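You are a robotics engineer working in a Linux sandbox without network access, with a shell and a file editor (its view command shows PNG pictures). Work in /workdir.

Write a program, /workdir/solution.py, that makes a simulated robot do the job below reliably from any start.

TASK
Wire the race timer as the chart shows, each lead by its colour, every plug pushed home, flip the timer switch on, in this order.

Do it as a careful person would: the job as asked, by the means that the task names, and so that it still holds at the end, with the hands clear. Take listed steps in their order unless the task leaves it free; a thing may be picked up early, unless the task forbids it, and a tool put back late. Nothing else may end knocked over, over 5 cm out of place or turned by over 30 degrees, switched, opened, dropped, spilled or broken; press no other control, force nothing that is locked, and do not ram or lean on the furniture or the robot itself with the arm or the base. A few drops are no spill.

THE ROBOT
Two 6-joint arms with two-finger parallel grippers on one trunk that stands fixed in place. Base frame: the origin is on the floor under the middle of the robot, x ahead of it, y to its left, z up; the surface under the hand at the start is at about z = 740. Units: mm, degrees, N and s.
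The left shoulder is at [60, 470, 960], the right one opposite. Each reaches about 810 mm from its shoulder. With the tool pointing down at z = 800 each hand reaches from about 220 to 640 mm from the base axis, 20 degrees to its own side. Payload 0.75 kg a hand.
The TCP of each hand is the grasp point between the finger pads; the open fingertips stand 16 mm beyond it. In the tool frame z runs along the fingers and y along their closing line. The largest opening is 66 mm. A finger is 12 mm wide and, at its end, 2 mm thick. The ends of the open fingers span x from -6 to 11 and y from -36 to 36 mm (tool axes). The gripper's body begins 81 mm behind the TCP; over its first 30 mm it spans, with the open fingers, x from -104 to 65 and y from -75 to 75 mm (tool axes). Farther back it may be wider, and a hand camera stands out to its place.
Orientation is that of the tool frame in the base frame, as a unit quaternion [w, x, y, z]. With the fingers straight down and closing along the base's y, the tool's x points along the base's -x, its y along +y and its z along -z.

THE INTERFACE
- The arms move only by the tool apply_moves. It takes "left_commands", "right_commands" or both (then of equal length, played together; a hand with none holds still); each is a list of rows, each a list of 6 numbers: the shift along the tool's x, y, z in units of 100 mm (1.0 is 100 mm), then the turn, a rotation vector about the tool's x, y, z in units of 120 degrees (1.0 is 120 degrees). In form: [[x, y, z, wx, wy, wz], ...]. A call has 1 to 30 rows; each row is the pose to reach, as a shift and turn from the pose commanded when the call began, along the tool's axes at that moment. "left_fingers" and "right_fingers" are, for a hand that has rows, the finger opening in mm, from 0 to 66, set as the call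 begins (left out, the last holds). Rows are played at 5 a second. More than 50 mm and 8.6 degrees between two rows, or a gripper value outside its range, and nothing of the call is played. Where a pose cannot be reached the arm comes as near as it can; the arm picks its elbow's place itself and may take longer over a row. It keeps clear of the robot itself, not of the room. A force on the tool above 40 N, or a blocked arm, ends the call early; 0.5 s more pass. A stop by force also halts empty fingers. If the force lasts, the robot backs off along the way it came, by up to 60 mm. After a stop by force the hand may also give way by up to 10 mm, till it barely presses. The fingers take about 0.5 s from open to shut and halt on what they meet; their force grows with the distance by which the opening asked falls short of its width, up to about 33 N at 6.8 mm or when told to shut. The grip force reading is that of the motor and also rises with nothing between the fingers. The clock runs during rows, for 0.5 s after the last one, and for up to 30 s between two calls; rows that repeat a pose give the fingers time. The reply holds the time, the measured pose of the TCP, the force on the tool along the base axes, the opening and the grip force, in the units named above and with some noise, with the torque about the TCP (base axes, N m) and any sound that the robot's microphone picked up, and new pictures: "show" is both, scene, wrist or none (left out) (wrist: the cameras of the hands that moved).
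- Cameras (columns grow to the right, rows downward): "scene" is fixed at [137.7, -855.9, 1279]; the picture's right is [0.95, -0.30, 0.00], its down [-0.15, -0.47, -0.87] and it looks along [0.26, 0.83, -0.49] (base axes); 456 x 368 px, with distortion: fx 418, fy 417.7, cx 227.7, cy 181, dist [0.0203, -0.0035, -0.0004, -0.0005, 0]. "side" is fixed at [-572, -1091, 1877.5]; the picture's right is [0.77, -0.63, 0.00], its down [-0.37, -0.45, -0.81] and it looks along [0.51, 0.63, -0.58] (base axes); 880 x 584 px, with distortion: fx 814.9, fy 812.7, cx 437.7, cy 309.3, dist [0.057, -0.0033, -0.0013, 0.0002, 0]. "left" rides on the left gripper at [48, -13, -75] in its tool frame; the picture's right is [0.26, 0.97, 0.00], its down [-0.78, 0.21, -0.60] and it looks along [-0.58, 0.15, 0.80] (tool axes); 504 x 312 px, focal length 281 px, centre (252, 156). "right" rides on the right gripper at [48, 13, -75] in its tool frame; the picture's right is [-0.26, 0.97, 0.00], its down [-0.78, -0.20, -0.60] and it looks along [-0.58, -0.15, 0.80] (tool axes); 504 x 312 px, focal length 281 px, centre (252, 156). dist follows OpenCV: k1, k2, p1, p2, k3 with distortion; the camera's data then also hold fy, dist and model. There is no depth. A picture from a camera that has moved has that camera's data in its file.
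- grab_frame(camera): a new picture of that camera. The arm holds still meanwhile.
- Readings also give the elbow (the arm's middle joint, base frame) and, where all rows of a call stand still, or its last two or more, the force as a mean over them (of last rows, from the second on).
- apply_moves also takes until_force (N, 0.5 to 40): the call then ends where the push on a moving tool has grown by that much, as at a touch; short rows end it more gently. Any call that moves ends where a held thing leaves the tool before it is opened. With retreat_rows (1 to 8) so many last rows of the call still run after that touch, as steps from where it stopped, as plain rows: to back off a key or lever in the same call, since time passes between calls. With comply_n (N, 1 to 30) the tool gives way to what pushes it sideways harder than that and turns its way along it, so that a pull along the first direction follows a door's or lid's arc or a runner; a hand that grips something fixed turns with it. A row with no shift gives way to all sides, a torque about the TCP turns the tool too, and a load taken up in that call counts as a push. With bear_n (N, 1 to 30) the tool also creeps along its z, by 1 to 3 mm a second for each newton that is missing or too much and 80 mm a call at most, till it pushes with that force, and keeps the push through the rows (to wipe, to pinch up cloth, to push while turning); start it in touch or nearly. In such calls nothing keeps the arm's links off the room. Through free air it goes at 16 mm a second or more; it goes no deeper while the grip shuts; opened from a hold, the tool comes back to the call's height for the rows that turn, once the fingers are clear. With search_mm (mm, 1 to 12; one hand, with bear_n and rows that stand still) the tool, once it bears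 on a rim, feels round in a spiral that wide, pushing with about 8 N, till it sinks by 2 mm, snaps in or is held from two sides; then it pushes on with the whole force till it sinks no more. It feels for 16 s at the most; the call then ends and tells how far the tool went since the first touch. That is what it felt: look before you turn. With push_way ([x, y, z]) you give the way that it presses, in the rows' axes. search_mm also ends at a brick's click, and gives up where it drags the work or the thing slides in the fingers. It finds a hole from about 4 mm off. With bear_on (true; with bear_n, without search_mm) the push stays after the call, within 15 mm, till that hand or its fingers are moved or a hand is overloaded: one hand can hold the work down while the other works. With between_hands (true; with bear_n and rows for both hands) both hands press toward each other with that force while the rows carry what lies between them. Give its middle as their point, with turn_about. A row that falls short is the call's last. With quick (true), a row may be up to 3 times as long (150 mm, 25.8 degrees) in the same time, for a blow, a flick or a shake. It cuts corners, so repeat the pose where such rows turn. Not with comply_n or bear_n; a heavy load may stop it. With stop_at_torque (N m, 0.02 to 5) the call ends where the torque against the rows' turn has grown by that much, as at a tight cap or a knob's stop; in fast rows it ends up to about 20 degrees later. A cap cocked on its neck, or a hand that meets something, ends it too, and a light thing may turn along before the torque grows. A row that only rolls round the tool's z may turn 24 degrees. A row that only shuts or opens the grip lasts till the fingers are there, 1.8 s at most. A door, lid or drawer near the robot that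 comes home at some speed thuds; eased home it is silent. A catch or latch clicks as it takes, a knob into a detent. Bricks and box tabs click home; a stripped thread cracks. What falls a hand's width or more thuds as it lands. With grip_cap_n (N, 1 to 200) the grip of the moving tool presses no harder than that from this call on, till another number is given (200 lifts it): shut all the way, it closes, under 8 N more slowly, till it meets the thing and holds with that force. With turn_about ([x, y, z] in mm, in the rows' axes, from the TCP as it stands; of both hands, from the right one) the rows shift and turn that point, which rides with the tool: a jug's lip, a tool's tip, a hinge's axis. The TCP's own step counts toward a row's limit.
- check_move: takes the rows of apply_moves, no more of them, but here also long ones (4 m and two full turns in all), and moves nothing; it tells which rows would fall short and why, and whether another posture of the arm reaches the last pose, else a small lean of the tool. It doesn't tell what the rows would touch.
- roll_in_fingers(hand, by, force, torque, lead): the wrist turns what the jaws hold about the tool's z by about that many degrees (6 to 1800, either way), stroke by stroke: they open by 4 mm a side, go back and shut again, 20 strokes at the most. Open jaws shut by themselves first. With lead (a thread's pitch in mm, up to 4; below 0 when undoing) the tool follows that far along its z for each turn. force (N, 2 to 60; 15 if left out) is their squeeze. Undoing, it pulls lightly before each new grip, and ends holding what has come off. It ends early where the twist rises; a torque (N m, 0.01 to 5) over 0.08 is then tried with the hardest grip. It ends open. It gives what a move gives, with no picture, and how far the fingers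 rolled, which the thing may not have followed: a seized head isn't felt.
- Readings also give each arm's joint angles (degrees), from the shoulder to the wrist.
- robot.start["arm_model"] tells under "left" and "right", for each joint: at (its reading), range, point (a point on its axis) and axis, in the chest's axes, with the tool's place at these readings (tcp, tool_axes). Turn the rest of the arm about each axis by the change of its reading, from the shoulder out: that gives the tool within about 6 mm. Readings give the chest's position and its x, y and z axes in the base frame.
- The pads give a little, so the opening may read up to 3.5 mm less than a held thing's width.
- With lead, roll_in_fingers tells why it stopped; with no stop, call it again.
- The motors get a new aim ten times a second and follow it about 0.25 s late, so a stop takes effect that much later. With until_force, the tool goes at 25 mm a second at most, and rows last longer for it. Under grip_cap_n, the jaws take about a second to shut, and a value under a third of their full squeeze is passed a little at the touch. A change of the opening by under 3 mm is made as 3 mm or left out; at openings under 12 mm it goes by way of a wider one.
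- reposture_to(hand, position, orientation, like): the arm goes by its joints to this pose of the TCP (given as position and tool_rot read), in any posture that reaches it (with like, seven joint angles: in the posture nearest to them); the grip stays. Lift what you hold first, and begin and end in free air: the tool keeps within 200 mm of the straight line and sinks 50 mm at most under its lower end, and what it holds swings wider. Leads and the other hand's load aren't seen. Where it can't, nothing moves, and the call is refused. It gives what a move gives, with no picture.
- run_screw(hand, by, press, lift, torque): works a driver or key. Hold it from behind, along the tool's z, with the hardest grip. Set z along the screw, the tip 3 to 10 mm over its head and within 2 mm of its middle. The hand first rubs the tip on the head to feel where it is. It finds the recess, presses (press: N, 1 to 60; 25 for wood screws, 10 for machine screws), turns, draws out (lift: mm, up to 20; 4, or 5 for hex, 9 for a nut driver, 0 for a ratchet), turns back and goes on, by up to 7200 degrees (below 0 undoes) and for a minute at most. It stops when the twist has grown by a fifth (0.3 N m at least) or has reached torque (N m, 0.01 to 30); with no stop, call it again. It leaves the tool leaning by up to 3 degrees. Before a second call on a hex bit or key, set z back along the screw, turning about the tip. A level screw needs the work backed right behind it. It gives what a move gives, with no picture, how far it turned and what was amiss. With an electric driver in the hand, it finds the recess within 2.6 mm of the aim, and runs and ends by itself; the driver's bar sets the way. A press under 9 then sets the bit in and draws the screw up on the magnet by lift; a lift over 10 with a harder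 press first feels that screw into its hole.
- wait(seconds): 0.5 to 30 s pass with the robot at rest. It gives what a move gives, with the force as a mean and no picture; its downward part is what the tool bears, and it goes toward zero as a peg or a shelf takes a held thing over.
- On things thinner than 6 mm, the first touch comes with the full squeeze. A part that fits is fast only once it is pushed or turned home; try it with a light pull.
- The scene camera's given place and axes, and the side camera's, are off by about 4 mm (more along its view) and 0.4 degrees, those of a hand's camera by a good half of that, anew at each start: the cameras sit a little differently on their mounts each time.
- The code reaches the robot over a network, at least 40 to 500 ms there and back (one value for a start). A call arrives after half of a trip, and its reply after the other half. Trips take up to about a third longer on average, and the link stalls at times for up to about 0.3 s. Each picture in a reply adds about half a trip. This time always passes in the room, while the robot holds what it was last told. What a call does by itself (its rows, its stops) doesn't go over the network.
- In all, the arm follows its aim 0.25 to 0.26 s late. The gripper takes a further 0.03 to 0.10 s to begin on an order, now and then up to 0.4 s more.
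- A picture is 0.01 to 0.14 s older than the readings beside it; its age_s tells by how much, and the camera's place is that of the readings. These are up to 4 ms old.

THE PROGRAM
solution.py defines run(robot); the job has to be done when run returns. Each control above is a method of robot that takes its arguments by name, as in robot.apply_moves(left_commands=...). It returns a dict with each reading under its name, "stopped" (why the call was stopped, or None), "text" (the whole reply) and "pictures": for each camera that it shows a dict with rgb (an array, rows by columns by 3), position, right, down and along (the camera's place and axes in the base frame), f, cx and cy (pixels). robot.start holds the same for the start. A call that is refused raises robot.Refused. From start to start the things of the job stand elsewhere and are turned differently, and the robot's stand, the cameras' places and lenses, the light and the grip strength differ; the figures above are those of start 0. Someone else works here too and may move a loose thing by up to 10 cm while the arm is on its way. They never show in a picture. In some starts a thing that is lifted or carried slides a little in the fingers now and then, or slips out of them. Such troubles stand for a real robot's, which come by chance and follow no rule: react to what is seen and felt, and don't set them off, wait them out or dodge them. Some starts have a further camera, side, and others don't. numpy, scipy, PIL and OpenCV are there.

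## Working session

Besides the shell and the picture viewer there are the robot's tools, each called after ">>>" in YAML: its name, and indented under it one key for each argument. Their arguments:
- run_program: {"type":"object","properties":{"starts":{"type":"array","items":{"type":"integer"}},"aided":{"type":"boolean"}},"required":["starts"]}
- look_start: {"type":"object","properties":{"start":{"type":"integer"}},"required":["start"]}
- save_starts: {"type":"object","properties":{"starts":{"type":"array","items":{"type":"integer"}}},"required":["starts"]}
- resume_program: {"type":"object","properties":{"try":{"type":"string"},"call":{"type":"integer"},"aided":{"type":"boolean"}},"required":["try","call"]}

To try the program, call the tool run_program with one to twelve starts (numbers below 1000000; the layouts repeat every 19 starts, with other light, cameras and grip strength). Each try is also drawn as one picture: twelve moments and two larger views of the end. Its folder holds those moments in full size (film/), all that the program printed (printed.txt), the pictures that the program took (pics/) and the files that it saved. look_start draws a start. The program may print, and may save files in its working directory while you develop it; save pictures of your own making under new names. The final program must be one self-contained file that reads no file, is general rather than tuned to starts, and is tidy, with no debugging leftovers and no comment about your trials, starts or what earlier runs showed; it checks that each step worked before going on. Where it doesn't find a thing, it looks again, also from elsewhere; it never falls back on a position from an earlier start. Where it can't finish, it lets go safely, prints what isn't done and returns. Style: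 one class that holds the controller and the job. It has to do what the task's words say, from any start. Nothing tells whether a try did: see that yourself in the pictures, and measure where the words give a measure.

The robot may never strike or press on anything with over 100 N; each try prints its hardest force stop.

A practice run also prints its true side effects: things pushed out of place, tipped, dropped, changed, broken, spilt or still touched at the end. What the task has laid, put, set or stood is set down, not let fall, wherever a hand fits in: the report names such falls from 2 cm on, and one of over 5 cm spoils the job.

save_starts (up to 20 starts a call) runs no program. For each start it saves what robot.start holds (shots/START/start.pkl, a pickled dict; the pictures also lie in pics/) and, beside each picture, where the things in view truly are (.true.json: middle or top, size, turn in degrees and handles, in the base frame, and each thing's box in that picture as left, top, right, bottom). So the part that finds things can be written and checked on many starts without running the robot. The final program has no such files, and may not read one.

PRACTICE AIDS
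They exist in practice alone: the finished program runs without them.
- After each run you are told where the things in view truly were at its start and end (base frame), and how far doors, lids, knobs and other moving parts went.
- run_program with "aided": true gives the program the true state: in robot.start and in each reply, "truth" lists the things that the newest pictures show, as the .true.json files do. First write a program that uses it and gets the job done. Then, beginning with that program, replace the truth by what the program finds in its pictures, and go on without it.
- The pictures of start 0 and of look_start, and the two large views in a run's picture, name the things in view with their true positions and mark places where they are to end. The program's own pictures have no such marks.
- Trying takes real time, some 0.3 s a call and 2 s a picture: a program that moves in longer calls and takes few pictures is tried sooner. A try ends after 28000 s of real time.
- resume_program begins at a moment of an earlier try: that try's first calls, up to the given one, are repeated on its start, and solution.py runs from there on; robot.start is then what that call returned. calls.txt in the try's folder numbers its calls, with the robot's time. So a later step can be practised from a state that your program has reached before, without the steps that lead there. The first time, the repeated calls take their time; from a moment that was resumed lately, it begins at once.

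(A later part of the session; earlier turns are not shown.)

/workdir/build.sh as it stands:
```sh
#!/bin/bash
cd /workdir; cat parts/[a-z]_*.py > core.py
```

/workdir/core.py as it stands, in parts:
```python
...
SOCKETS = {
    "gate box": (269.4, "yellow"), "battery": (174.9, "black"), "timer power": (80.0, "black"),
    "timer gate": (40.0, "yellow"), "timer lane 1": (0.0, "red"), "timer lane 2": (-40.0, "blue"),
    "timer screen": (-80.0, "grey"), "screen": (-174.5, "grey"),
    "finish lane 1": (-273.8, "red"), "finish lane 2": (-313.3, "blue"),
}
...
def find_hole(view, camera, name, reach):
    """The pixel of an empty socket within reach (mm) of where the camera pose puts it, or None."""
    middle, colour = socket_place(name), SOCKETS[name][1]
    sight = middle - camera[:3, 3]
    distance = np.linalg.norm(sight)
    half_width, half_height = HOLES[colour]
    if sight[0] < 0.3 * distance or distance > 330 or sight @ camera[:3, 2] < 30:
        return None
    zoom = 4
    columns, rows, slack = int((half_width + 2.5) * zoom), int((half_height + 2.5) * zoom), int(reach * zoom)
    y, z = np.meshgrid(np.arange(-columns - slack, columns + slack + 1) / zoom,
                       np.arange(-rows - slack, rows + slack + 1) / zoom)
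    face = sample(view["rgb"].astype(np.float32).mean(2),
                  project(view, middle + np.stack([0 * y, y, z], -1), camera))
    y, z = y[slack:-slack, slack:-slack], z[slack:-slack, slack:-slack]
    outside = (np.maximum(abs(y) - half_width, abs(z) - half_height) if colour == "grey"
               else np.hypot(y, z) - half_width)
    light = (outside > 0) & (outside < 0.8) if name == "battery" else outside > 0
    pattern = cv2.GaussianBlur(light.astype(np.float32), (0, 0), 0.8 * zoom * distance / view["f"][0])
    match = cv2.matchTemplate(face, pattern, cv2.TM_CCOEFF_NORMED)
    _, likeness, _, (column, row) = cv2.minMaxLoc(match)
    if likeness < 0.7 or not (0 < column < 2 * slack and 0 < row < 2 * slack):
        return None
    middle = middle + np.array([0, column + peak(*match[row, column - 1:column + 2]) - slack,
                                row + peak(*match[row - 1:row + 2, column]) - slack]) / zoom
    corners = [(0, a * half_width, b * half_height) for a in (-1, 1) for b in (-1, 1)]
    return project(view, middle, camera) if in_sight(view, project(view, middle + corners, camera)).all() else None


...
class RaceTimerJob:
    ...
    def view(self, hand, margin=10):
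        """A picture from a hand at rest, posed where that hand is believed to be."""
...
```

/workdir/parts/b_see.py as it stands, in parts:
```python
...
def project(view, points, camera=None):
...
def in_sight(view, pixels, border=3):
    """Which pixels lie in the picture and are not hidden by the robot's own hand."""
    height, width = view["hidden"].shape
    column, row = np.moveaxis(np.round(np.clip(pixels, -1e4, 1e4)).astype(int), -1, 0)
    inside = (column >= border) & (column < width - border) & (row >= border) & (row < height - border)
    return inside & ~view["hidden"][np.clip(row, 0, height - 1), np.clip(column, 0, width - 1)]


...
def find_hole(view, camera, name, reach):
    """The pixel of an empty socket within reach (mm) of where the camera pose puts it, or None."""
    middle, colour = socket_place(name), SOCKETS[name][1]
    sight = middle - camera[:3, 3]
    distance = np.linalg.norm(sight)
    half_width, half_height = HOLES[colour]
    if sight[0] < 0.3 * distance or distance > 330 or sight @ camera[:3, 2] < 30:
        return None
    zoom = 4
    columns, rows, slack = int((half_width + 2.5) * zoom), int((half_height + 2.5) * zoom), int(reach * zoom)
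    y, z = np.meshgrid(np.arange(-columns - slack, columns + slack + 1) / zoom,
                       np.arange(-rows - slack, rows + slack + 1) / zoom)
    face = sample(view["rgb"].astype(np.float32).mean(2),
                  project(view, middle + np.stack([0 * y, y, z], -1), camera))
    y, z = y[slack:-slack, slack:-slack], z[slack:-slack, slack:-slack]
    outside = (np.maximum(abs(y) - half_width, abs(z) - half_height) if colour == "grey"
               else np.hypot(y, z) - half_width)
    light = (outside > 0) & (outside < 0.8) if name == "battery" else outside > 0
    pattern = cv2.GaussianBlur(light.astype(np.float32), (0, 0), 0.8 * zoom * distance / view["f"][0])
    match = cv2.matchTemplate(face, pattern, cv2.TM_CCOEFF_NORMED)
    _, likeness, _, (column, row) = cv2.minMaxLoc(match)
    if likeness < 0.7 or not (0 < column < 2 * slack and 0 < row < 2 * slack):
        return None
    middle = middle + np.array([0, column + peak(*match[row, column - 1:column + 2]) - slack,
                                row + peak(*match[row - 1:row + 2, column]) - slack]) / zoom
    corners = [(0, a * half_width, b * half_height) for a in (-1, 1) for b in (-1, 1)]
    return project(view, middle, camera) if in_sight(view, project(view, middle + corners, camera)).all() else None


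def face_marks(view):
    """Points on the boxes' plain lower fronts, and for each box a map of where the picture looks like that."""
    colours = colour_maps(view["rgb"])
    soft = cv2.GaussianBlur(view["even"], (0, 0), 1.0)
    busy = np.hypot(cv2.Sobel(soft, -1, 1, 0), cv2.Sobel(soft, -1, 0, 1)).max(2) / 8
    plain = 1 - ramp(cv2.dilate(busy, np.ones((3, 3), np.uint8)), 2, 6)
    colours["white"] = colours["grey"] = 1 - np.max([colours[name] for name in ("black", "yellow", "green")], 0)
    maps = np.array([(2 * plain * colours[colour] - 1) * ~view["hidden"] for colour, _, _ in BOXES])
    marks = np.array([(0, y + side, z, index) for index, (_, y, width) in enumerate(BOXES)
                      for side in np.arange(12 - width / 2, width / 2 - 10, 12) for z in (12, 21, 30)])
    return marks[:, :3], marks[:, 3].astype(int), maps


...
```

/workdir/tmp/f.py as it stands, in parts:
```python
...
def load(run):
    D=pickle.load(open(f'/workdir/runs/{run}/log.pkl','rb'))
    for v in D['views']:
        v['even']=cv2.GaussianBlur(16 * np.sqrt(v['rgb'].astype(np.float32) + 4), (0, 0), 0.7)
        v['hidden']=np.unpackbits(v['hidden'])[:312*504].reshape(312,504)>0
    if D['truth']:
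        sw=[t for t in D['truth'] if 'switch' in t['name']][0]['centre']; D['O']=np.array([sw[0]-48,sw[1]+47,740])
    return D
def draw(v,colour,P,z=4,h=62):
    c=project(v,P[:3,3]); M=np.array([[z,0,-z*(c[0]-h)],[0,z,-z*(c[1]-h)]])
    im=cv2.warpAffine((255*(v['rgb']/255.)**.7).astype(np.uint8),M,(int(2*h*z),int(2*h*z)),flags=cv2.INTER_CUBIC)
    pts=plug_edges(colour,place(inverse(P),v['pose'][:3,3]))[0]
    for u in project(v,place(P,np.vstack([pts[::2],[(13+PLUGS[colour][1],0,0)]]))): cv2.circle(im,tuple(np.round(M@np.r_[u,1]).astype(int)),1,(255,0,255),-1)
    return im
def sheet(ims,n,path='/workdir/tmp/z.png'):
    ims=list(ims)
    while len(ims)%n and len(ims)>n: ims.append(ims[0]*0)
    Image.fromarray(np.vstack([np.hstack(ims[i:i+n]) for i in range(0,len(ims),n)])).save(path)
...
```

View /workdir/tmp/z.png

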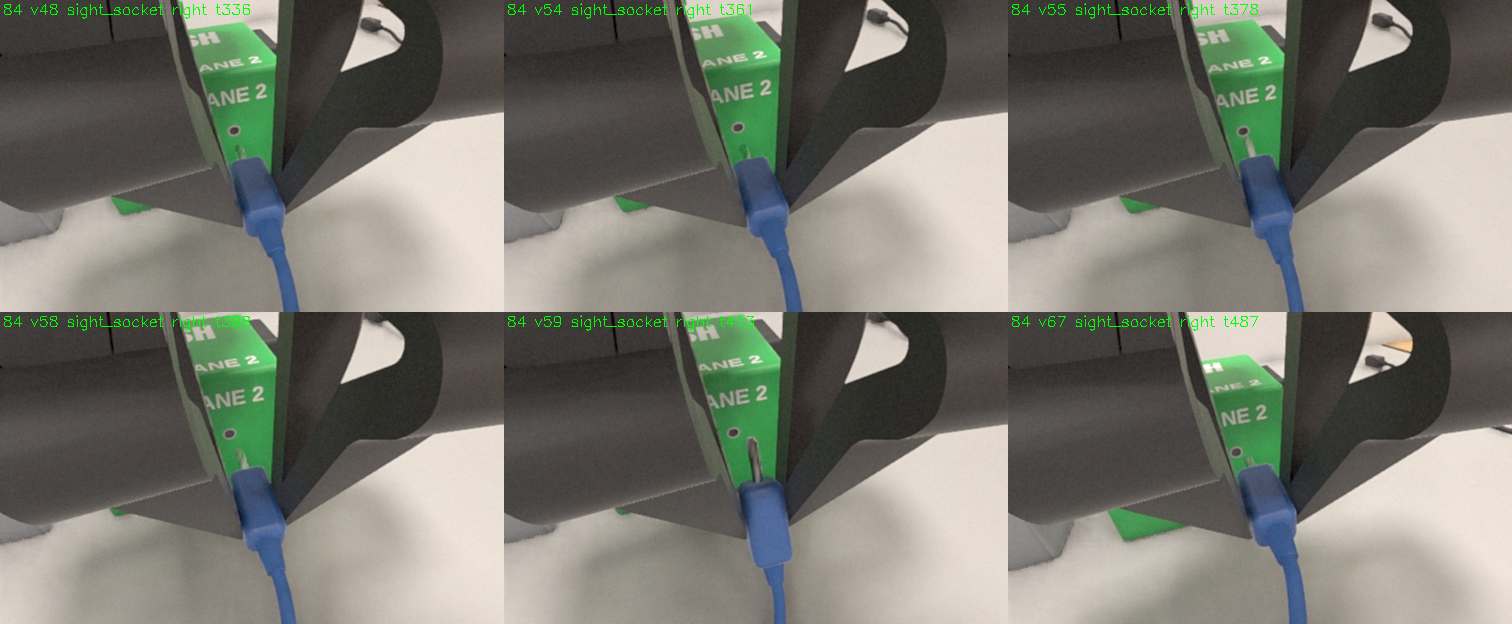

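```bash
cd /workdir; python3 - <<'E'
p='parts/b_see.py'; s=open(p).read()
old=s[s.index('    light = (outside > 0) &'):s.index('    _, likeness, _, (column, row)')]
new='''    patterns = [np.float32((outside > 0) * np.where(outside < 0.8, 1, beyond_rim)) for beyond_rim in (0.1, 0.5, 1)]
    blur = 0.8 * zoom * distance / view["f"][0]
    match = max((cv2.matchTemplate(face, cv2.GaussianBlur(pattern, (0, 0), blur), cv2.TM_CCOEFF_NORMED)
                 for pattern in patterns), key=np.max)
'''
s=s.replace(old,new); open(p,'w').write(s)
E
cp core.py tmp/core_old.py; ./build.sh; cat > tmp/t31.py <<'E'
from f import *
import core, core_old, glob, collections
R=collections.defaultdict(list)
for run in sorted(glob.glob('../runs/028_*/log.pkl'))+sorted(glob.glob('../runs/020_*/log.pkl')):
    run=run.split('/')[2]; D=load(run)
    for i,v in enumerate(D['views']):
        if v['tag']!='sight_socket': continue
        y=v['held'][0][1,3]; name=min(SOCKETS,key=lambda n:abs(SOCKETS[n][0]-y))
        a=core_old.find_hole(v,v['pose'],name,3); b=find_hole(v,v['pose'],name,3)
        R[name].append((a is not None,b is not None,np.linalg.norm(a-b) if a is not None and b is not None else 0,name in v['fit'][3]))
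        if b is None or name not in v['fit'][3]: print(run[-2:],i,name,a is not None,b is not None,v['fit'][1:3],end='; ')
print()
for k,r in R.items(): r=np.array(r,float); print(k,len(r),r[:,0].sum(),r[:,1].sum(),'%.2f'%r[:,2].max(),r[:,3].sum())
E
cd tmp; export OMP_NUM_THREADS=1 OPENBLAS_NUM_THREADS=1; python3 t31.py
```

```text
76 49 finish lane 2 False True (np.int64(29), 48); 76 50 finish lane 2 False True (np.int64(28), 46); 76 51 finish lane 2 False True (np.int64(28), 45); 76 52 finish lane 2 False True (np.int64(31), 48); 76 53 finish lane 2 False True (np.int64(28), 45); 76 54 finish lane 2 False True (np.int64(28), 41); 76 55 finish lane 2 False True (np.int64(31), 44); 76 59 finish lane 1 False True (np.int64(27), 38); 76 60 finish lane 1 False True (np.int64(19), 32); 76 61 finish lane 1 False True (np.int64(18), 31); 76 62 finish lane 1 False True (np.int64(32), 44); 76 63 finish lane 1 False True (np.int64(32), 44); 76 64 finish lane 1 False True (np.int64(30), 43); 76 65 finish lane 1 False True (np.int64(33), 46); 76 66 finish lane 1 False True (np.int64(33), 44); 76 73 timer lane 1 False False (np.int64(86), 115); 76 74 timer lane 1 False False (np.int64(87), 118); 76 75 timer lane 1 False False (np.int64(88), 116); 76 76 timer lane 1 False False (np.int64(92), 117); 76 93 timer screen False False (np.int64(74), 86); 76 94 timer screen False False (np.int64(72), 88); 76 96 timer screen False False (np.int64(70), 85); 76 106 timer power False False (np.int64(86), 112); 76 107 timer power False False (np.int64(83), 113); 76 108 timer power False False (np.int64(82), 108); 76 109 timer power False False (np.int64(81), 106); 76 110 timer power False False (np.int64(86), 104); 76 111 timer power False False (np.int64(86), 105); 76 112 timer power False False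 (np.int64(87), 106); 76 113 timer power False False (np.int64(88), 108); 76 118 battery False False (np.int64(57), 73); 76 119 battery False False (np.int64(56), 74); 76 120 battery False False (np.int64(53), 70); 76 121 battery False False (np.int64(56), 72); 76 122 battery False False (np.int64(51), 70); 76 123 battery False False (np.int64(53), 72); 76 124 battery False False (np.int64(54), 72); 76 125 battery False False (np.int64(58), 74); 76 129 timer gate False False (np.int64(68), 106); 76 130 timer gate False False (np.int64(65), 113); 76 131 timer gate False False (np.int64(70), 111); 76 133 timer gate False False (np.int64(70), 100); 76 134 timer gate False False (np.int64(68), 102); 76 135 timer gate False False (np.int64(64), 97); 76 136 timer gate False False (np.int64(68), 98); 76 142 gate box False False (np.int64(39), 52); 77 50 finish lane 2 False True (np.int64(32), 47); 77 51 finish lane 2 False True (np.int64(32), 46); 77 52 finish lane 2 False True (np.int64(29), 43); 77 53 finish lane 2 False True (np.int64(32), 44); 77 57 finish lane 1 False True (np.int64(18), 28); 77 58 finish lane 1 False True (np.int64(18), 29); 77 59 finish lane 1 False True (np.int64(23), 31); 77 60 finish lane 1 False True (np.int64(19), 31); 77 61 finish lane 1 False True (np.int64(19), 29); 77 62 finish lane 1 False True (np.int64(22), 30); 77 63 finish lane 1 False True (np.int64(24), 31); 77 64 finish lane 1 False True (np.int64(23), 30); 77 69 timer lane 1 False False (np.int64(69), 97); 77 70 timer lane 1 False False (np.int64(69), 96); 77 72 timer lane 1 False False (np.int64(70), 98); 77 82 screen False False (np.int64(60), 81); 77 83 screen False False (np.int64(40), 84); 77 84 screen False False (np.int64(52), 83); 77 85 screen False False (np.int64(67), 85); 77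 86 screen False False (np.int64(30), 82); 77 87 screen False False (np.int64(38), 85); 77 88 screen False False (np.int64(68), 83); 77 89 screen False False (np.int64(62), 84); 77 94 timer screen False False (np.int64(74), 97); 77 95 timer screen False False (np.int64(65), 90); 77 96 timer screen False False (np.int64(70), 91); 77 97 timer screen False False (np.int64(60), 88); 77 110 battery False False (np.int64(41), 59); 77 115 timer gate False False (np.int64(68), 83); 77 116 timer gate False False (np.int64(64), 84); 77 118 timer gate False False (np.int64(66), 84); 78 49 finish lane 2 False True (np.int64(31), 42); 78 50 finish lane 2 False True (np.int64(28), 45); 78 51 finish lane 2 False True (np.int64(27), 46); 78 52 finish lane 2 False True (np.int64(29), 45); 78 53 finish lane 2 False True (np.int64(29), 47); 78 54 finish lane 2 False True (np.int64(31), 44); 78 55 finish lane 2 False True (np.int64(30), 44); 78 56 finish lane 2 False True (np.int64(30), 44); 78 60 finish lane 1 False True (np.int64(33), 42); 78 61 finish lane 1 False True (np.int64(32), 42); 78 62 finish lane 1 False True (np.int64(28), 40); 78 63 finish lane 1 False True (np.int64(32), 42); 78 64 finish lane 1 False True (np.int64(30), 41); 78 65 finish lane 1 False True (np.int64(31), 42); 78 66 finish lane 1 False True (np.int64(30), 41); 78 67 finish lane 1 False True (np.int64(31), 43); 78 72 timer lane 1 False False (np.int64(67), 94); 79 48 finish lane 2 False True (np.int64(23), 47); 79 49 finish lane 2 False True (np.int64(19), 44); 79 50 finish lane 2 False True (np.int64(19), 46); 79 51 finish lane 2 False True (np.int64(29), 46); 79 52 finish lane 2 False True (np.int64(31), 47); 79 53 finish lane 2 False True (np.int64(30), 44); 79 54 finish lane 2 False True (np.int64(30), 44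); 79 69 finish lane 1 False True (np.int64(32), 41); 79 70 finish lane 1 False True (np.int64(31), 39); 79 71 finish lane 1 False True (np.int64(31), 40); 79 72 finish lane 1 False True (np.int64(34), 39); 79 73 finish lane 1 False True (np.int64(35), 40); 79 74 finish lane 1 False True (np.int64(30), 38); 79 75 finish lane 1 False True (np.int64(31), 40); 79 76 finish lane 1 False True (np.int64(33), 39); 79 91 screen False False (np.int64(37), 76); 79 104 timer power False False (np.int64(65), 89); 79 121 timer gate False False (np.int64(54), 67); 81 39 timer lane 2 False False (np.int64(34), 69); 81 48 finish lane 2 False True (np.int64(24), 49); 81 49 finish lane 2 False True (np.int64(21), 44); 81 50 finish lane 2 False True (np.int64(22), 42); 81 51 finish lane 2 False True (np.int64(23), 48); 81 52 finish lane 2 False True (np.int64(25), 41); 81 53 finish lane 2 False True (np.int64(23), 44); 81 54 finish lane 2 False True (np.int64(29), 43); 81 70 finish lane 1 False True (np.int64(29), 39); 81 71 finish lane 1 False True (np.int64(31), 38); 81 72 finish lane 1 False True (np.int64(31), 39); 81 73 finish lane 1 False True (np.int64(30), 39); 81 74 finish lane 1 False True (np.int64(30), 39); 81 75 finish lane 1 False True (np.int64(29), 39); 81 76 finish lane 1 False True (np.int64(33), 40); 81 77 finish lane 1 False True (np.int64(30), 39); 84 47 finish lane 2 False True (np.int64(18), 46); 84 48 finish lane 2 False True (np.int64(26), 48); 84 49 finish lane 2 False True (np.int64(24), 48); 84 50 finish lane 2 False True (np.int64(23), 49); 84 51 finish lane 2 False True (np.int64(22), 47); 84 52 finish lane 2 False True (np.int64(21), 45); 84 53 finish lane 2 False True (np.int64(23), 42); 84 54 finish lane 2 False True (np.int64(22), 47); 84 55 finish lane 2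 False True (np.int64(26), 50); 84 56 finish lane 2 False True (np.int64(31), 39); 84 57 finish lane 2 False True (np.int64(30), 37); 84 58 finish lane 2 False True (np.int64(29), 40); 84 59 finish lane 2 False True (np.int64(30), 39); 84 60 finish lane 2 False True (np.int64(31), 43); 84 61 finish lane 2 False True (np.int64(37), 45); 84 62 finish lane 2 False True (np.int64(27), 42); 84 67 finish lane 2 False False (np.int64(37), 63); 84 68 finish lane 2 False True (np.int64(27), 52); 84 69 finish lane 2 False True (np.int64(31), 52); 84 70 finish lane 2 False True (np.int64(34), 50); 84 71 finish lane 2 False True (np.int64(34), 52); 84 72 finish lane 2 False True (np.int64(31), 50); 84 73 finish lane 2 False True (np.int64(29), 49); 84 74 finish lane 2 False True (np.int64(33), 49); 84 75 finish lane 2 False True (np.int64(31), 48); 84 76 finish lane 2 False True (np.int64(33), 49); 84 77 finish lane 2 False True (np.int64(36), 46); 84 78 finish lane 2 False True (np.int64(32), 46); 84 87 finish lane 1 False True (np.int64(22), 42); 84 88 finish lane 1 False False (np.int64(25), 42); 84 89 finish lane 1 False True (np.int64(29), 42); 84 90 finish lane 1 False True (np.int64(32), 43); 84 91 finish lane 1 False False (np.int64(33), 42); 84 92 finish lane 1 False False (np.int64(32), 43); 84 93 finish lane 1 False True (np.int64(35), 46); 84 94 finish lane 1 False True (np.int64(32), 42); 84 110 screen False False (np.int64(55), 86); 84 111 screen False True (np.int64(49), 78); 84 112 screen False False (np.int64(41), 75); 84 113 screen False False (np.int64(47), 73); 84 120 timer screen False False (np.int64(64), 92); 84 121 timer screen False False (np.int64(57), 91); 84 123 timer screen False False (np.int64(62), 87); 84 124 timer screen False False (np.int64(58), 88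); 85 43 finish lane 2 False True (np.int64(29), 44); 85 44 finish lane 2 False True (np.int64(28), 47); 85 45 finish lane 2 False True (np.int64(32), 46); 85 46 finish lane 2 False True (np.int64(32), 45); 85 47 finish lane 2 False True (np.int64(33), 45); 85 48 finish lane 2 False True (np.int64(31), 45); 85 49 finish lane 2 False True (np.int64(31), 46); 85 50 finish lane 2 False True (np.int64(28), 43); 85 59 finish lane 1 False True (np.int64(32), 42); 85 60 finish lane 1 False True (np.int64(32), 40); 85 61 finish lane 1 False True (np.int64(34), 41); 85 62 finish lane 1 False True (np.int64(31), 41); 85 63 finish lane 1 False True (np.int64(35), 40); 85 64 finish lane 1 False True (np.int64(33), 43); 85 65 finish lane 1 False True (np.int64(34), 43); 85 66 finish lane 1 False True (np.int64(34), 45); 85 81 screen False False (np.int64(43), 55); 85 89 timer screen False False (np.int64(67), 90); 87 58 finish lane 2 False True (np.int64(23), 41); 87 59 finish lane 2 False True (np.int64(21), 40); 87 60 finish lane 2 False True (np.int64(15), 40); 87 61 finish lane 2 False True (np.int64(18), 36); 87 62 finish lane 2 False True (np.int64(22), 39); 87 63 finish lane 2 False True (np.int64(20), 36); 87 64 finish lane 2 False True (np.int64(15), 38); 87 65 finish lane 2 False True (np.int64(24), 37); 87 69 finish lane 1 False True (np.int64(29), 40); 87 70 finish lane 1 False True (np.int64(31), 38); 87 71 finish lane 1 False True (np.int64(28), 40); 87 72 finish lane 1 False True (np.int64(30), 38); 87 73 finish lane 1 False True (np.int64(28), 39); 87 74 finish lane 1 False True (np.int64(33), 39); 87 75 finish lane 1 False True (np.int64(27), 38); 87 76 finish lane 1 False True (np.int64(30), 38); 57 53 finish lane 2 False True (np.int64(33), 42); 57 54 finish lane 2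 False True (np.int64(33), 48); 57 55 finish lane 2 False True (np.int64(35), 48); 57 56 finish lane 2 False True (np.int64(35), 48); 57 57 finish lane 2 False True (np.int64(32), 43); 57 58 finish lane 2 False True (np.int64(32), 47); 57 59 finish lane 2 False True (np.int64(34), 47); 57 60 finish lane 2 False True (np.int64(32), 48); 57 64 finish lane 1 False True (np.int64(33), 43); 57 65 finish lane 1 False True (np.int64(31), 43); 57 66 finish lane 1 False True (np.int64(33), 39); 57 67 finish lane 1 False True (np.int64(33), 41); 57 68 finish lane 1 False True (np.int64(32), 40); 57 69 finish lane 1 False True (np.int64(33), 41); 57 70 finish lane 1 False True (np.int64(34), 40); 57 71 finish lane 1 False True (np.int64(33), 40); 57 129 timer screen False False (np.int64(73), 88); 57 149 timer power False False (np.int64(74), 93); 58 89 finish lane 2 False True (np.int64(19), 47); 58 90 finish lane 2 False True (np.int64(15), 41); 58 91 finish lane 2 False True (np.int64(16), 43); 58 92 finish lane 2 False True (np.int64(20), 40); 58 93 finish lane 2 False True (np.int64(20), 44); 58 94 finish lane 2 False True (np.int64(19), 43); 58 95 finish lane 2 False True (np.int64(23), 42); 58 106 finish lane 1 False True (np.int64(30), 40); 58 107 finish lane 1 False True (np.int64(28), 40); 58 108 finish lane 1 False True (np.int64(29), 40); 58 109 finish lane 1 False True (np.int64(29), 41); 58 110 finish lane 1 False True (np.int64(29), 39); 58 111 finish lane 1 False True (np.int64(32), 41); 58 112 finish lane 1 False True (np.int64(28), 39); 58 119 timer lane 1 False False (np.int64(61), 96); 59 45 finish lane 2 False True (np.int64(21), 45); 59 46 finish lane 2 False True (np.int64(22), 45); 59 47 finish lane 2 False True (np.int64(29), 49); 59 48 finish lane 2 False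 True (np.int64(31), 44); 59 49 finish lane 2 False True (np.int64(33), 47); 59 50 finish lane 2 False True (np.int64(28), 45); 59 51 finish lane 2 False True (np.int64(32), 45); 59 62 timer lane 2 False False (np.int64(57), 70); 59 68 finish lane 1 False True (np.int64(22), 34); 59 69 finish lane 1 False True (np.int64(25), 36); 59 70 finish lane 1 False True (np.int64(17), 29); 59 71 finish lane 1 False True (np.int64(15), 27); 59 72 finish lane 1 False True (np.int64(16), 25); 59 73 finish lane 1 False True (np.int64(16), 29); 59 74 finish lane 1 False True (np.int64(24), 38); 59 75 finish lane 1 False True (np.int64(30), 42); 59 80 timer lane 1 False False (np.int64(69), 90); 59 117 battery False False (np.int64(48), 63); 59 119 battery False False (np.int64(41), 59); 59 125 timer power False False (np.int64(60), 76); 59 126 timer power False False (np.int64(62), 77); 59 128 timer power False False (np.int64(59), 75); 60 41 finish lane 2 False True (np.int64(18), 46); 60 42 finish lane 2 False True (np.int64(17), 41); 60 43 finish lane 2 False True (np.int64(20), 43); 60 44 finish lane 2 False True (np.int64(27), 39); 60 45 finish lane 2 False True (np.int64(30), 40); 60 46 finish lane 2 False True (np.int64(26), 43); 60 47 finish lane 2 False True (np.int64(28), 39); 60 57 finish lane 1 False True (np.int64(22), 40); 60 58 finish lane 1 False True (np.int64(24), 42); 60 59 finish lane 1 False True (np.int64(23), 43); 60 60 finish lane 1 False True (np.int64(28), 45); 60 61 finish lane 1 False True (np.int64(27), 43); 60 62 finish lane 1 False True (np.int64(23), 44); 60 63 finish lane 1 False True (np.int64(18), 43); 60 64 finish lane 1 False True (np.int64(28), 43); 60 85 timer screen False False (np.int64(69), 88); 60 87 timer screen False False (np.int64(63), 89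); 61 35 finish lane 2 False True (np.int64(21), 47); 61 36 finish lane 2 False True (np.int64(21), 44); 61 37 finish lane 2 False True (np.int64(24), 44); 61 38 finish lane 2 False True (np.int64(19), 48); 61 39 finish lane 2 False True (np.int64(19), 39); 61 40 finish lane 2 False True (np.int64(22), 42); 61 41 finish lane 2 False True (np.int64(27), 41); 61 63 timer lane 2 False False (np.int64(53), 64); 62 32 finish lane 2 False True (np.int64(24), 51); 62 33 finish lane 2 False True (np.int64(24), 50); 62 34 finish lane 2 False False (np.int64(29), 56); 62 35 finish lane 2 False True (np.int64(22), 47); 62 36 finish lane 2 False True (np.int64(22), 46); 62 37 finish lane 2 False True (np.int64(22), 48); 62 38 finish lane 2 False True (np.int64(30), 49); 62 54 timer lane 2 False False (np.int64(53), 69); 62 55 timer lane 2 False False (np.int64(53), 64); 62 66 finish lane 1 False True (np.int64(28), 42); 62 67 finish lane 1 False True (np.int64(28), 41); 62 68 finish lane 1 False True (np.int64(29), 42); 62 69 finish lane 1 False True (np.int64(30), 42); 62 70 finish lane 1 False True (np.int64(31), 41); 62 71 finish lane 1 False True (np.int64(29), 40); 62 72 finish lane 1 False True (np.int64(30), 43); 62 73 finish lane 1 False True (np.int64(26), 41); 62 118 battery False False (np.int64(46), 59); 62 120 battery False False (np.int64(47), 57); 62 126 timer power False False (np.int64(63), 77); 63 45 finish lane 2 False True (np.int64(38), 50); 63 46 finish lane 2 False True (np.int64(32), 45); 63 47 finish lane 2 False True (np.int64(35), 50); 63 48 finish lane 2 False True (np.int64(34), 45); 63 49 finish lane 2 False True (np.int64(36), 48); 63 50 finish lane 2 False True (np.int64(34), 46); 63 51 finish lane 2 False True (np.int64(31), 41); 63 64 timer lane 2 False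 False (np.int64(53), 71); 63 274 finish lane 1 False True (np.int64(34), 40); 63 275 finish lane 1 False True (np.int64(33), 38); 63 276 finish lane 1 False True (np.int64(35), 40); 63 277 finish lane 1 False True (np.int64(33), 38); 63 278 finish lane 1 False True (np.int64(33), 37); 63 279 finish lane 1 False True (np.int64(36), 39); 63 280 finish lane 1 False True (np.int64(31), 37); 63 281 finish lane 1 False True (np.int64(32), 38); 63 294 timer lane 1 False False (np.int64(68), 91); 63 313 timer screen False False (np.int64(63), 88); 63 341 timer gate False False (np.int64(50), 63); 63 350 battery False False (np.int64(50), 66); 63 356 timer power False False (np.int64(64), 76); 63 375 timer screen False False (np.int64(64), 84); 63 377 timer screen False False (np.int64(66), 87); 65 40 finish lane 2 False True (np.int64(28), 43); 65 41 finish lane 2 False True (np.int64(26), 44); 65 42 finish lane 2 False True (np.int64(19), 39); 65 43 finish lane 2 False True (np.int64(23), 42); 65 44 finish lane 2 False True (np.int64(19), 41); 65 45 finish lane 2 False True (np.int64(24), 40); 65 46 finish lane 2 False True (np.int64(24), 38); 65 47 finish lane 2 False True (np.int64(22), 41); 65 59 finish lane 1 False True (np.int64(20), 39); 65 60 finish lane 1 False True (np.int64(38), 41); 65 61 finish lane 1 False True (np.int64(34), 41); 65 62 finish lane 1 False True (np.int64(35), 42); 65 63 finish lane 1 False True (np.int64(37), 41); 65 64 finish lane 1 False True (np.int64(35), 41); 65 65 finish lane 1 False True (np.int64(35), 42); 65 66 finish lane 1 False True (np.int64(38), 43); 65 74 timer lane 1 False False (np.int64(87), 101); 65 75 timer lane 1 False False (np.int64(75), 94); 65 76 timer lane 1 False False (np.int64(79), 92); 65 77 timer lane 1 False False (np.int64(78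), 94); 65 78 timer lane 1 False False (np.int64(79), 93); 65 79 timer lane 1 False False (np.int64(73), 94); 65 80 timer lane 1 False False (np.int64(76), 92); 65 81 timer lane 1 False False (np.int64(76), 94); 65 124 timer gate False False (np.int64(59), 75); 65 125 timer gate False False (np.int64(61), 75); 65 126 timer gate False False (np.int64(61), 74); 65 127 timer gate False False (np.int64(61), 74); 65 128 timer gate False False (np.int64(60), 77); 65 129 timer gate False False (np.int64(61), 77); 65 130 timer gate False False (np.int64(61), 73); 65 131 timer gate False False (np.int64(60), 74); 65 137 gate box False False (np.int64(32), 51); 65 138 gate box False False (np.int64(38), 51); 65 139 gate box False False (np.int64(35), 51); 65 140 gate box False False (np.int64(38), 50); 65 144 battery False False (np.int64(57), 76); 65 145 battery False False (np.int64(52), 70); 65 146 battery False False (np.int64(49), 68); 65 147 battery False False (np.int64(52), 67); 65 148 battery False False (np.int64(53), 67); 65 149 battery False False (np.int64(56), 71); 65 150 battery False False (np.int64(51), 66); 65 151 battery False False (np.int64(54), 67); 65 156 timer power False False (np.int64(52), 78); 65 157 timer power False False (np.int64(53), 75); 65 158 timer power False False (np.int64(51), 77); 65 159 timer power False False (np.int64(53), 75); 65 160 timer power False False (np.int64(53), 73); 65 161 timer power False False (np.int64(54), 76); 65 162 timer power False False (np.int64(54), 79); 65 163 timer power False False (np.int64(51), 72); 66 42 finish lane 2 False True (np.int64(21), 40); 66 43 finish lane 2 False True (np.int64(22), 44); 66 44 finish lane 2 False True (np.int64(25), 40); 66 45 finish lane 2 False True (np.int64(16), 40); 66 46 finish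 lane 2 False True (np.int64(24), 38); 66 47 finish lane 2 False True (np.int64(21), 41); 66 48 finish lane 2 False True (np.int64(21), 39); 66 67 finish lane 1 False True (np.int64(32), 41); 66 68 finish lane 1 False True (np.int64(32), 40); 66 69 finish lane 1 False True (np.int64(30), 41); 66 70 finish lane 1 False True (np.int64(34), 40); 66 71 finish lane 1 False True (np.int64(32), 41); 66 72 finish lane 1 False True (np.int64(29), 40); 66 73 finish lane 1 False True (np.int64(35), 41); 66 74 finish lane 1 False True (np.int64(33), 41); 
timer lane 2 44 38.0 38.0 0.00 38.0
finish lane 2 153 11.0 151.0 0.06 11.0
finish lane 1 128 1.0 125.0 0.04 1.0
timer lane 1 50 31.0 31.0 0.00 31.0
screen 42 28.0 29.0 0.85 28.0
timer screen 45 27.0 27.0 0.00 27.0
timer power 48 25.0 25.0 0.00 25.0
battery 46 24.0 24.0 0.01 24.0
timer gate 45 25.0 25.0 0.00 25.0
gate box 34 29.0 29.0 0.00 29.0
```

```bash
cd /workdir/tmp; export OMP_NUM_THREADS=1; cat > t32.py <<'E'
from f import *
ims=[]
for a in sys.argv[1:]:
    run,idx=a.split(':'); D=load(run)
    for i in map(int,idx.split(',')):
        v=dict(D['views'][i]); P=v['held'][0]; name=min(SOCKETS,key=lambda n:abs(SOCKETS[n][0]-P[1,3]))
        rgb=v['rgb'].copy(); edge=v['hidden']^ndimage.binary_erosion(v['hidden']); rgb[edge]=(0,255,255); v['rgb']=rgb
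        im=draw(v,SOCKETS[name][1],P,z=2.2,h=75)[::-1,::-1].copy(); cv2.putText(im,f"{run[-2:]} v{i} {v['hand']} {name}",(2,14),0,.5,(0,255,0)); ims.append(im)
sheet(ims,4)
E
python3 t32.py 028_start76:73,106,118,129 028_start77:82,94 020_start65:74 028_start84:110
```

```text
(no output)
```

View /workdir/tmp/z.png

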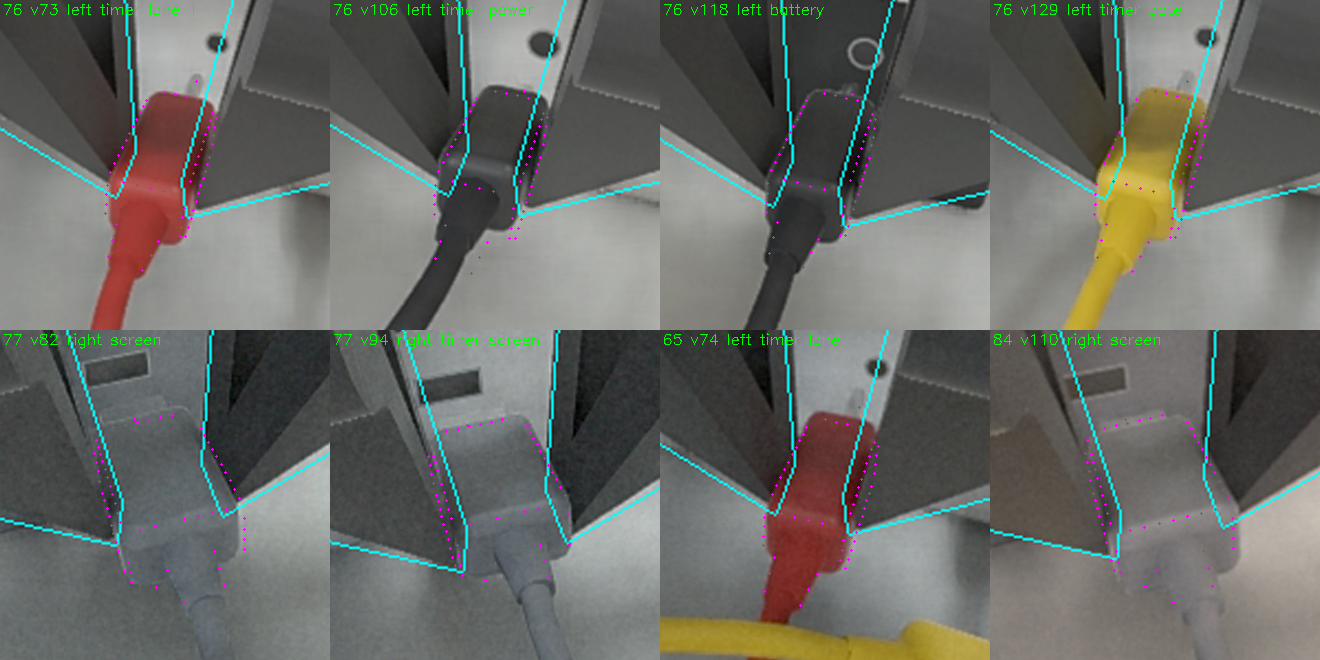

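```bash
cd /workdir; python3 - <<'E'
p='parts/b_see.py'; s=open(p).read()
old=s[s.index('    return project(view, middle, camera) if in_sight'):s.index('def face_marks')]
new='''    visible = in_sight(view, project(view, middle + corners, camera))
    return project(view, middle, camera) if visible.all() or likeness > 0.85 - 0.03 * visible.sum() else None


'''
s=s.replace(old,new); open(p,'w').write(s)
E
./build.sh; cd tmp; export OMP_NUM_THREADS=1 OPENBLAS_NUM_THREADS=1; sed -i "s/^        if b is None or.*$/        if b is None: print(run[-2:],i,end='; ')/; s/np.linalg.norm(a-b) if a is not None and b is not None else 0/np.linalg.norm(project(v,socket_place(name))-b) if b is not None else 0/" t31.py; python3 t31.py | cut -c1-900
cat ../runs/028_*/trace.txt | python3 -c "
import sys,re,numpy as np
R=[];cur=None
for l in sys.stdin:
    m=re.search(r'pick (\w+) (\w+) t (\d+) lean (-?\d+)',l)
    if m: cur=[m[1],m[2],int(m[3]),int(m[4])]
    m=re.search(r'rise (-?[\d.]+) Fz (-?\d+) grip \[ *(-?[\d.]+) +(-?[\d.]+) +(-?[\d.]+).*, (\d+)\)',l)
    if m: cur=cur+[float(x) for x in m.groups()]+[np.nan]; R.append(cur)
    m=re.search(r'felt (-?[\d.]+)',l)
    if m: cur[-1]=float(m[1])
A=np.array([r[2:] for r in R]); np.set_printoptions(precision=1,suppress=True)
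print(len(A),'rise',np.percentile(A[:,2],[0,5,25,50,75,95,100]),'Fz',np.percentile(A[:,3],[0,5,50,95,100]),'gx',np.percentile(A[:,4],[0,5,50,95,100]),'pitch',np.percentile(abs(A[:,7]-90),[50,80,90,95,100]))
for r in R:
    if r[4]>2 or abs(r[9]-90)>3 or r[3]: print(*r,end=' | ')
"
```

```text
77 69; 77 87; 78 72; 79 91; 81 39; 84 110; 57 129; 57 149; 58 119; 59 62; 59 80; 63 64; 63 294; 63 313; 63 341; 63 350; 63 356; 65 156; 65 162; 
timer lane 2 44 38.0 41.0 1.23 38.0
finish lane 2 153 11.0 153.0 5.55 11.0
finish lane 1 128 1.0 128.0 5.53 1.0
timer lane 1 50 31.0 45.0 2.04 31.0
screen 42 28.0 39.0 2.75 28.0
timer screen 45 27.0 43.0 2.10 27.0
timer power 48 25.0 44.0 1.48 25.0
battery 46 24.0 45.0 1.42 24.0
timer gate 45 25.0 44.0 2.07 25.0
gate box 34 29.0 34.0 1.35 29.0
170 rise [-3.9 -2.9 -2.1 -1.2 -0.1  1.9  6. ] Fz [ 0.  2.  7. 12. 13.] gx [-3.2 -1.7  1.6  4.1  5.5] pitch [1.  3.2 5.  6.  9. ]
red left 20 10 -0.7 9.0 -0.1 -1.6 0.6 90.0 -0.3 | grey right 14 0 -0.6 1.0 3.1 -0.2 0.3 86.0 2.0 | black right 20 0 2.3 12.0 1.0 -2.3 0.2 84.0 nan | black left 20 0 -0.8 2.0 -1.0 0.2 1.0 82.0 0.3 | black left 8 -18 3.5 2.0 3.3 -5.6 -0.7 90.0 nan | grey right 20 0 -0.8 7.0 -2.1 -0.4 0.6 95.0 -1.2 | black left 20 0 -0.7 8.0 -0.4 -0.1 1.3 86.0 -0.3 | yellow left 28 0 0.9 5.0 -1.1 -0.8 1.9 84.0 0.8 | yellow left 28 0 2.7 12.0 0.8 -3.0 0.9 90.0 nan | grey right 20 0 1.1 10.0 1.3 -1.1 0.9 86.0 -0.7 | black left 14 0 -0.6 7.0 1.4 -0.1 0.5 84.0 0.8 | yellow left 28 0 1.7 7.0 -1.1 -1.6 0.1 84.0 1.6 | black left 14 10 1.8 7.0 1.8 -4.0 0.2 90.0 nan | yellow right 14 18 -0.6 11.0 -0.2 -3.4 0.7 92.0 nan | grey right 14 0 -1.7 4.0 1.0 0.7 -0.7 85.0 -1.1 | black left 20 0 -0.1 3.0 1.0 -0.2 0.1 86.0 -0.1 | blue right 28 -10 -0.3 8.0 -0.2 -1.9 0.3 89.0 nan | red right 20 0 -1.6 8.0 0.9 0.0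 1.1 86.0 2.5 | red left 14 10 0.7 8.0 2.0 -2.8 0.7 90.0 -0.9 | black right 20 0 0.3 10.0 -0.1 -0.2 0.9 83.0 nan | black left 14 0 0.4 6.0 -1.3 -0.6 0.5 81.0 0.3 | red right 14 0 0.0 1.0 0.7 -0.3 0.4 85.0 1.4 | red left 20 10 -1.2 8.0 -0.7 -1.8 0.8 90.0 -0.4 | grey right 14 -10 0.0 8.0 0.2 -1.7 0.2 87.0 -0.6 | grey right 20 0 -0.1 6.0 0.9 0.6 -1.4 85.0 -1.2 | black right 20 -10 -3.3 3.0 2.0 -1.5 -0.1 91.0 nan | black left 14 0 -1.2 6.0 -1.2 -0.1 0.4 84.0 0.1 | red right 14 0 1.5 9.0 1.6 -1.5 0.3 84.0 1.9 | grey right 20 0 2.8 6.0 4.3 -2.3 -1.1 85.0 1.2 | red right 8 -10 -0.6 8.0 -1.2 -2.1 0.9 90.0 1.3 | grey left 8 10 6.0 7.0 -1.8 -7.2 0.3 90.0 nan | black right 14 0 -0.0 9.0 1.6 -0.2 0.8 85.0 nan | red left 20 0 -0.3 1.0 -2.6 -0.2 0.9 86.0 nan | red right 14 0 0.6 11.0 -2.6 -0.7 1.5 83.0 3.4 | grey right 20 0 2.1 11.0 1.8 -1.7 -1.0 89.0 0.1 | black right 28 0 -1.3 2.0 -0.6 -0.0 -0.6 85.0 nan | black left 14 0 -1.5 5.0 0.6 -0.1 0.2 83.0 0.8 | yellow left 20 0 0.0 10.0 1.7 -0.0 0.3 85.0 0.2 | yellow left 14 -18 1.4 9.0 -3.2 -4.3 -0.4 90.0 nan | grey right 8 0 0.7 8.0 1.2 -1.0 1.1 85.0 1.7 | black right 20 0 -2.2 6.0 3.4 0.1 0.3 84.0 nan | black left 20 0 -0.0 7.0 -0.5 -0.2 0.9 82.0 -0.4 | grey left 28 0 -0.8 8.0 2.9 -0.1 -0.5 94.0 nan | black left 8 -10 1.1 8.0 2.4 -2.9 0.4 90.0 nan | red left 20 10 1.0 12.0 0.9 -2.6 0.7 91.0 0.4 | grey left 28 0 -2.9 0.0 2.9 -0.1 1.2 83.0 nan | grey right 14 0 -0.5 8.0 -1.5 0.6 -0.4 83.0 -0.8 | black left 14 0 -0.3 12.0 1.7 -0.1 1.1 86.0 0.5 | yellow left 20 10 -0.6 9.0 3.7 -1.5 -0.7 90.0 -1.0 | red right 14 -10 3.8 9.0 3.0 -5.7 -0.3 90.0 nan | red right 8 0 1.1 10.0 0.3 -1.2 1.3 86.0 1.0 | grey left 14 0 -0.6 7.0 1.3 -0.4 0.6 86.0 nan | 
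```

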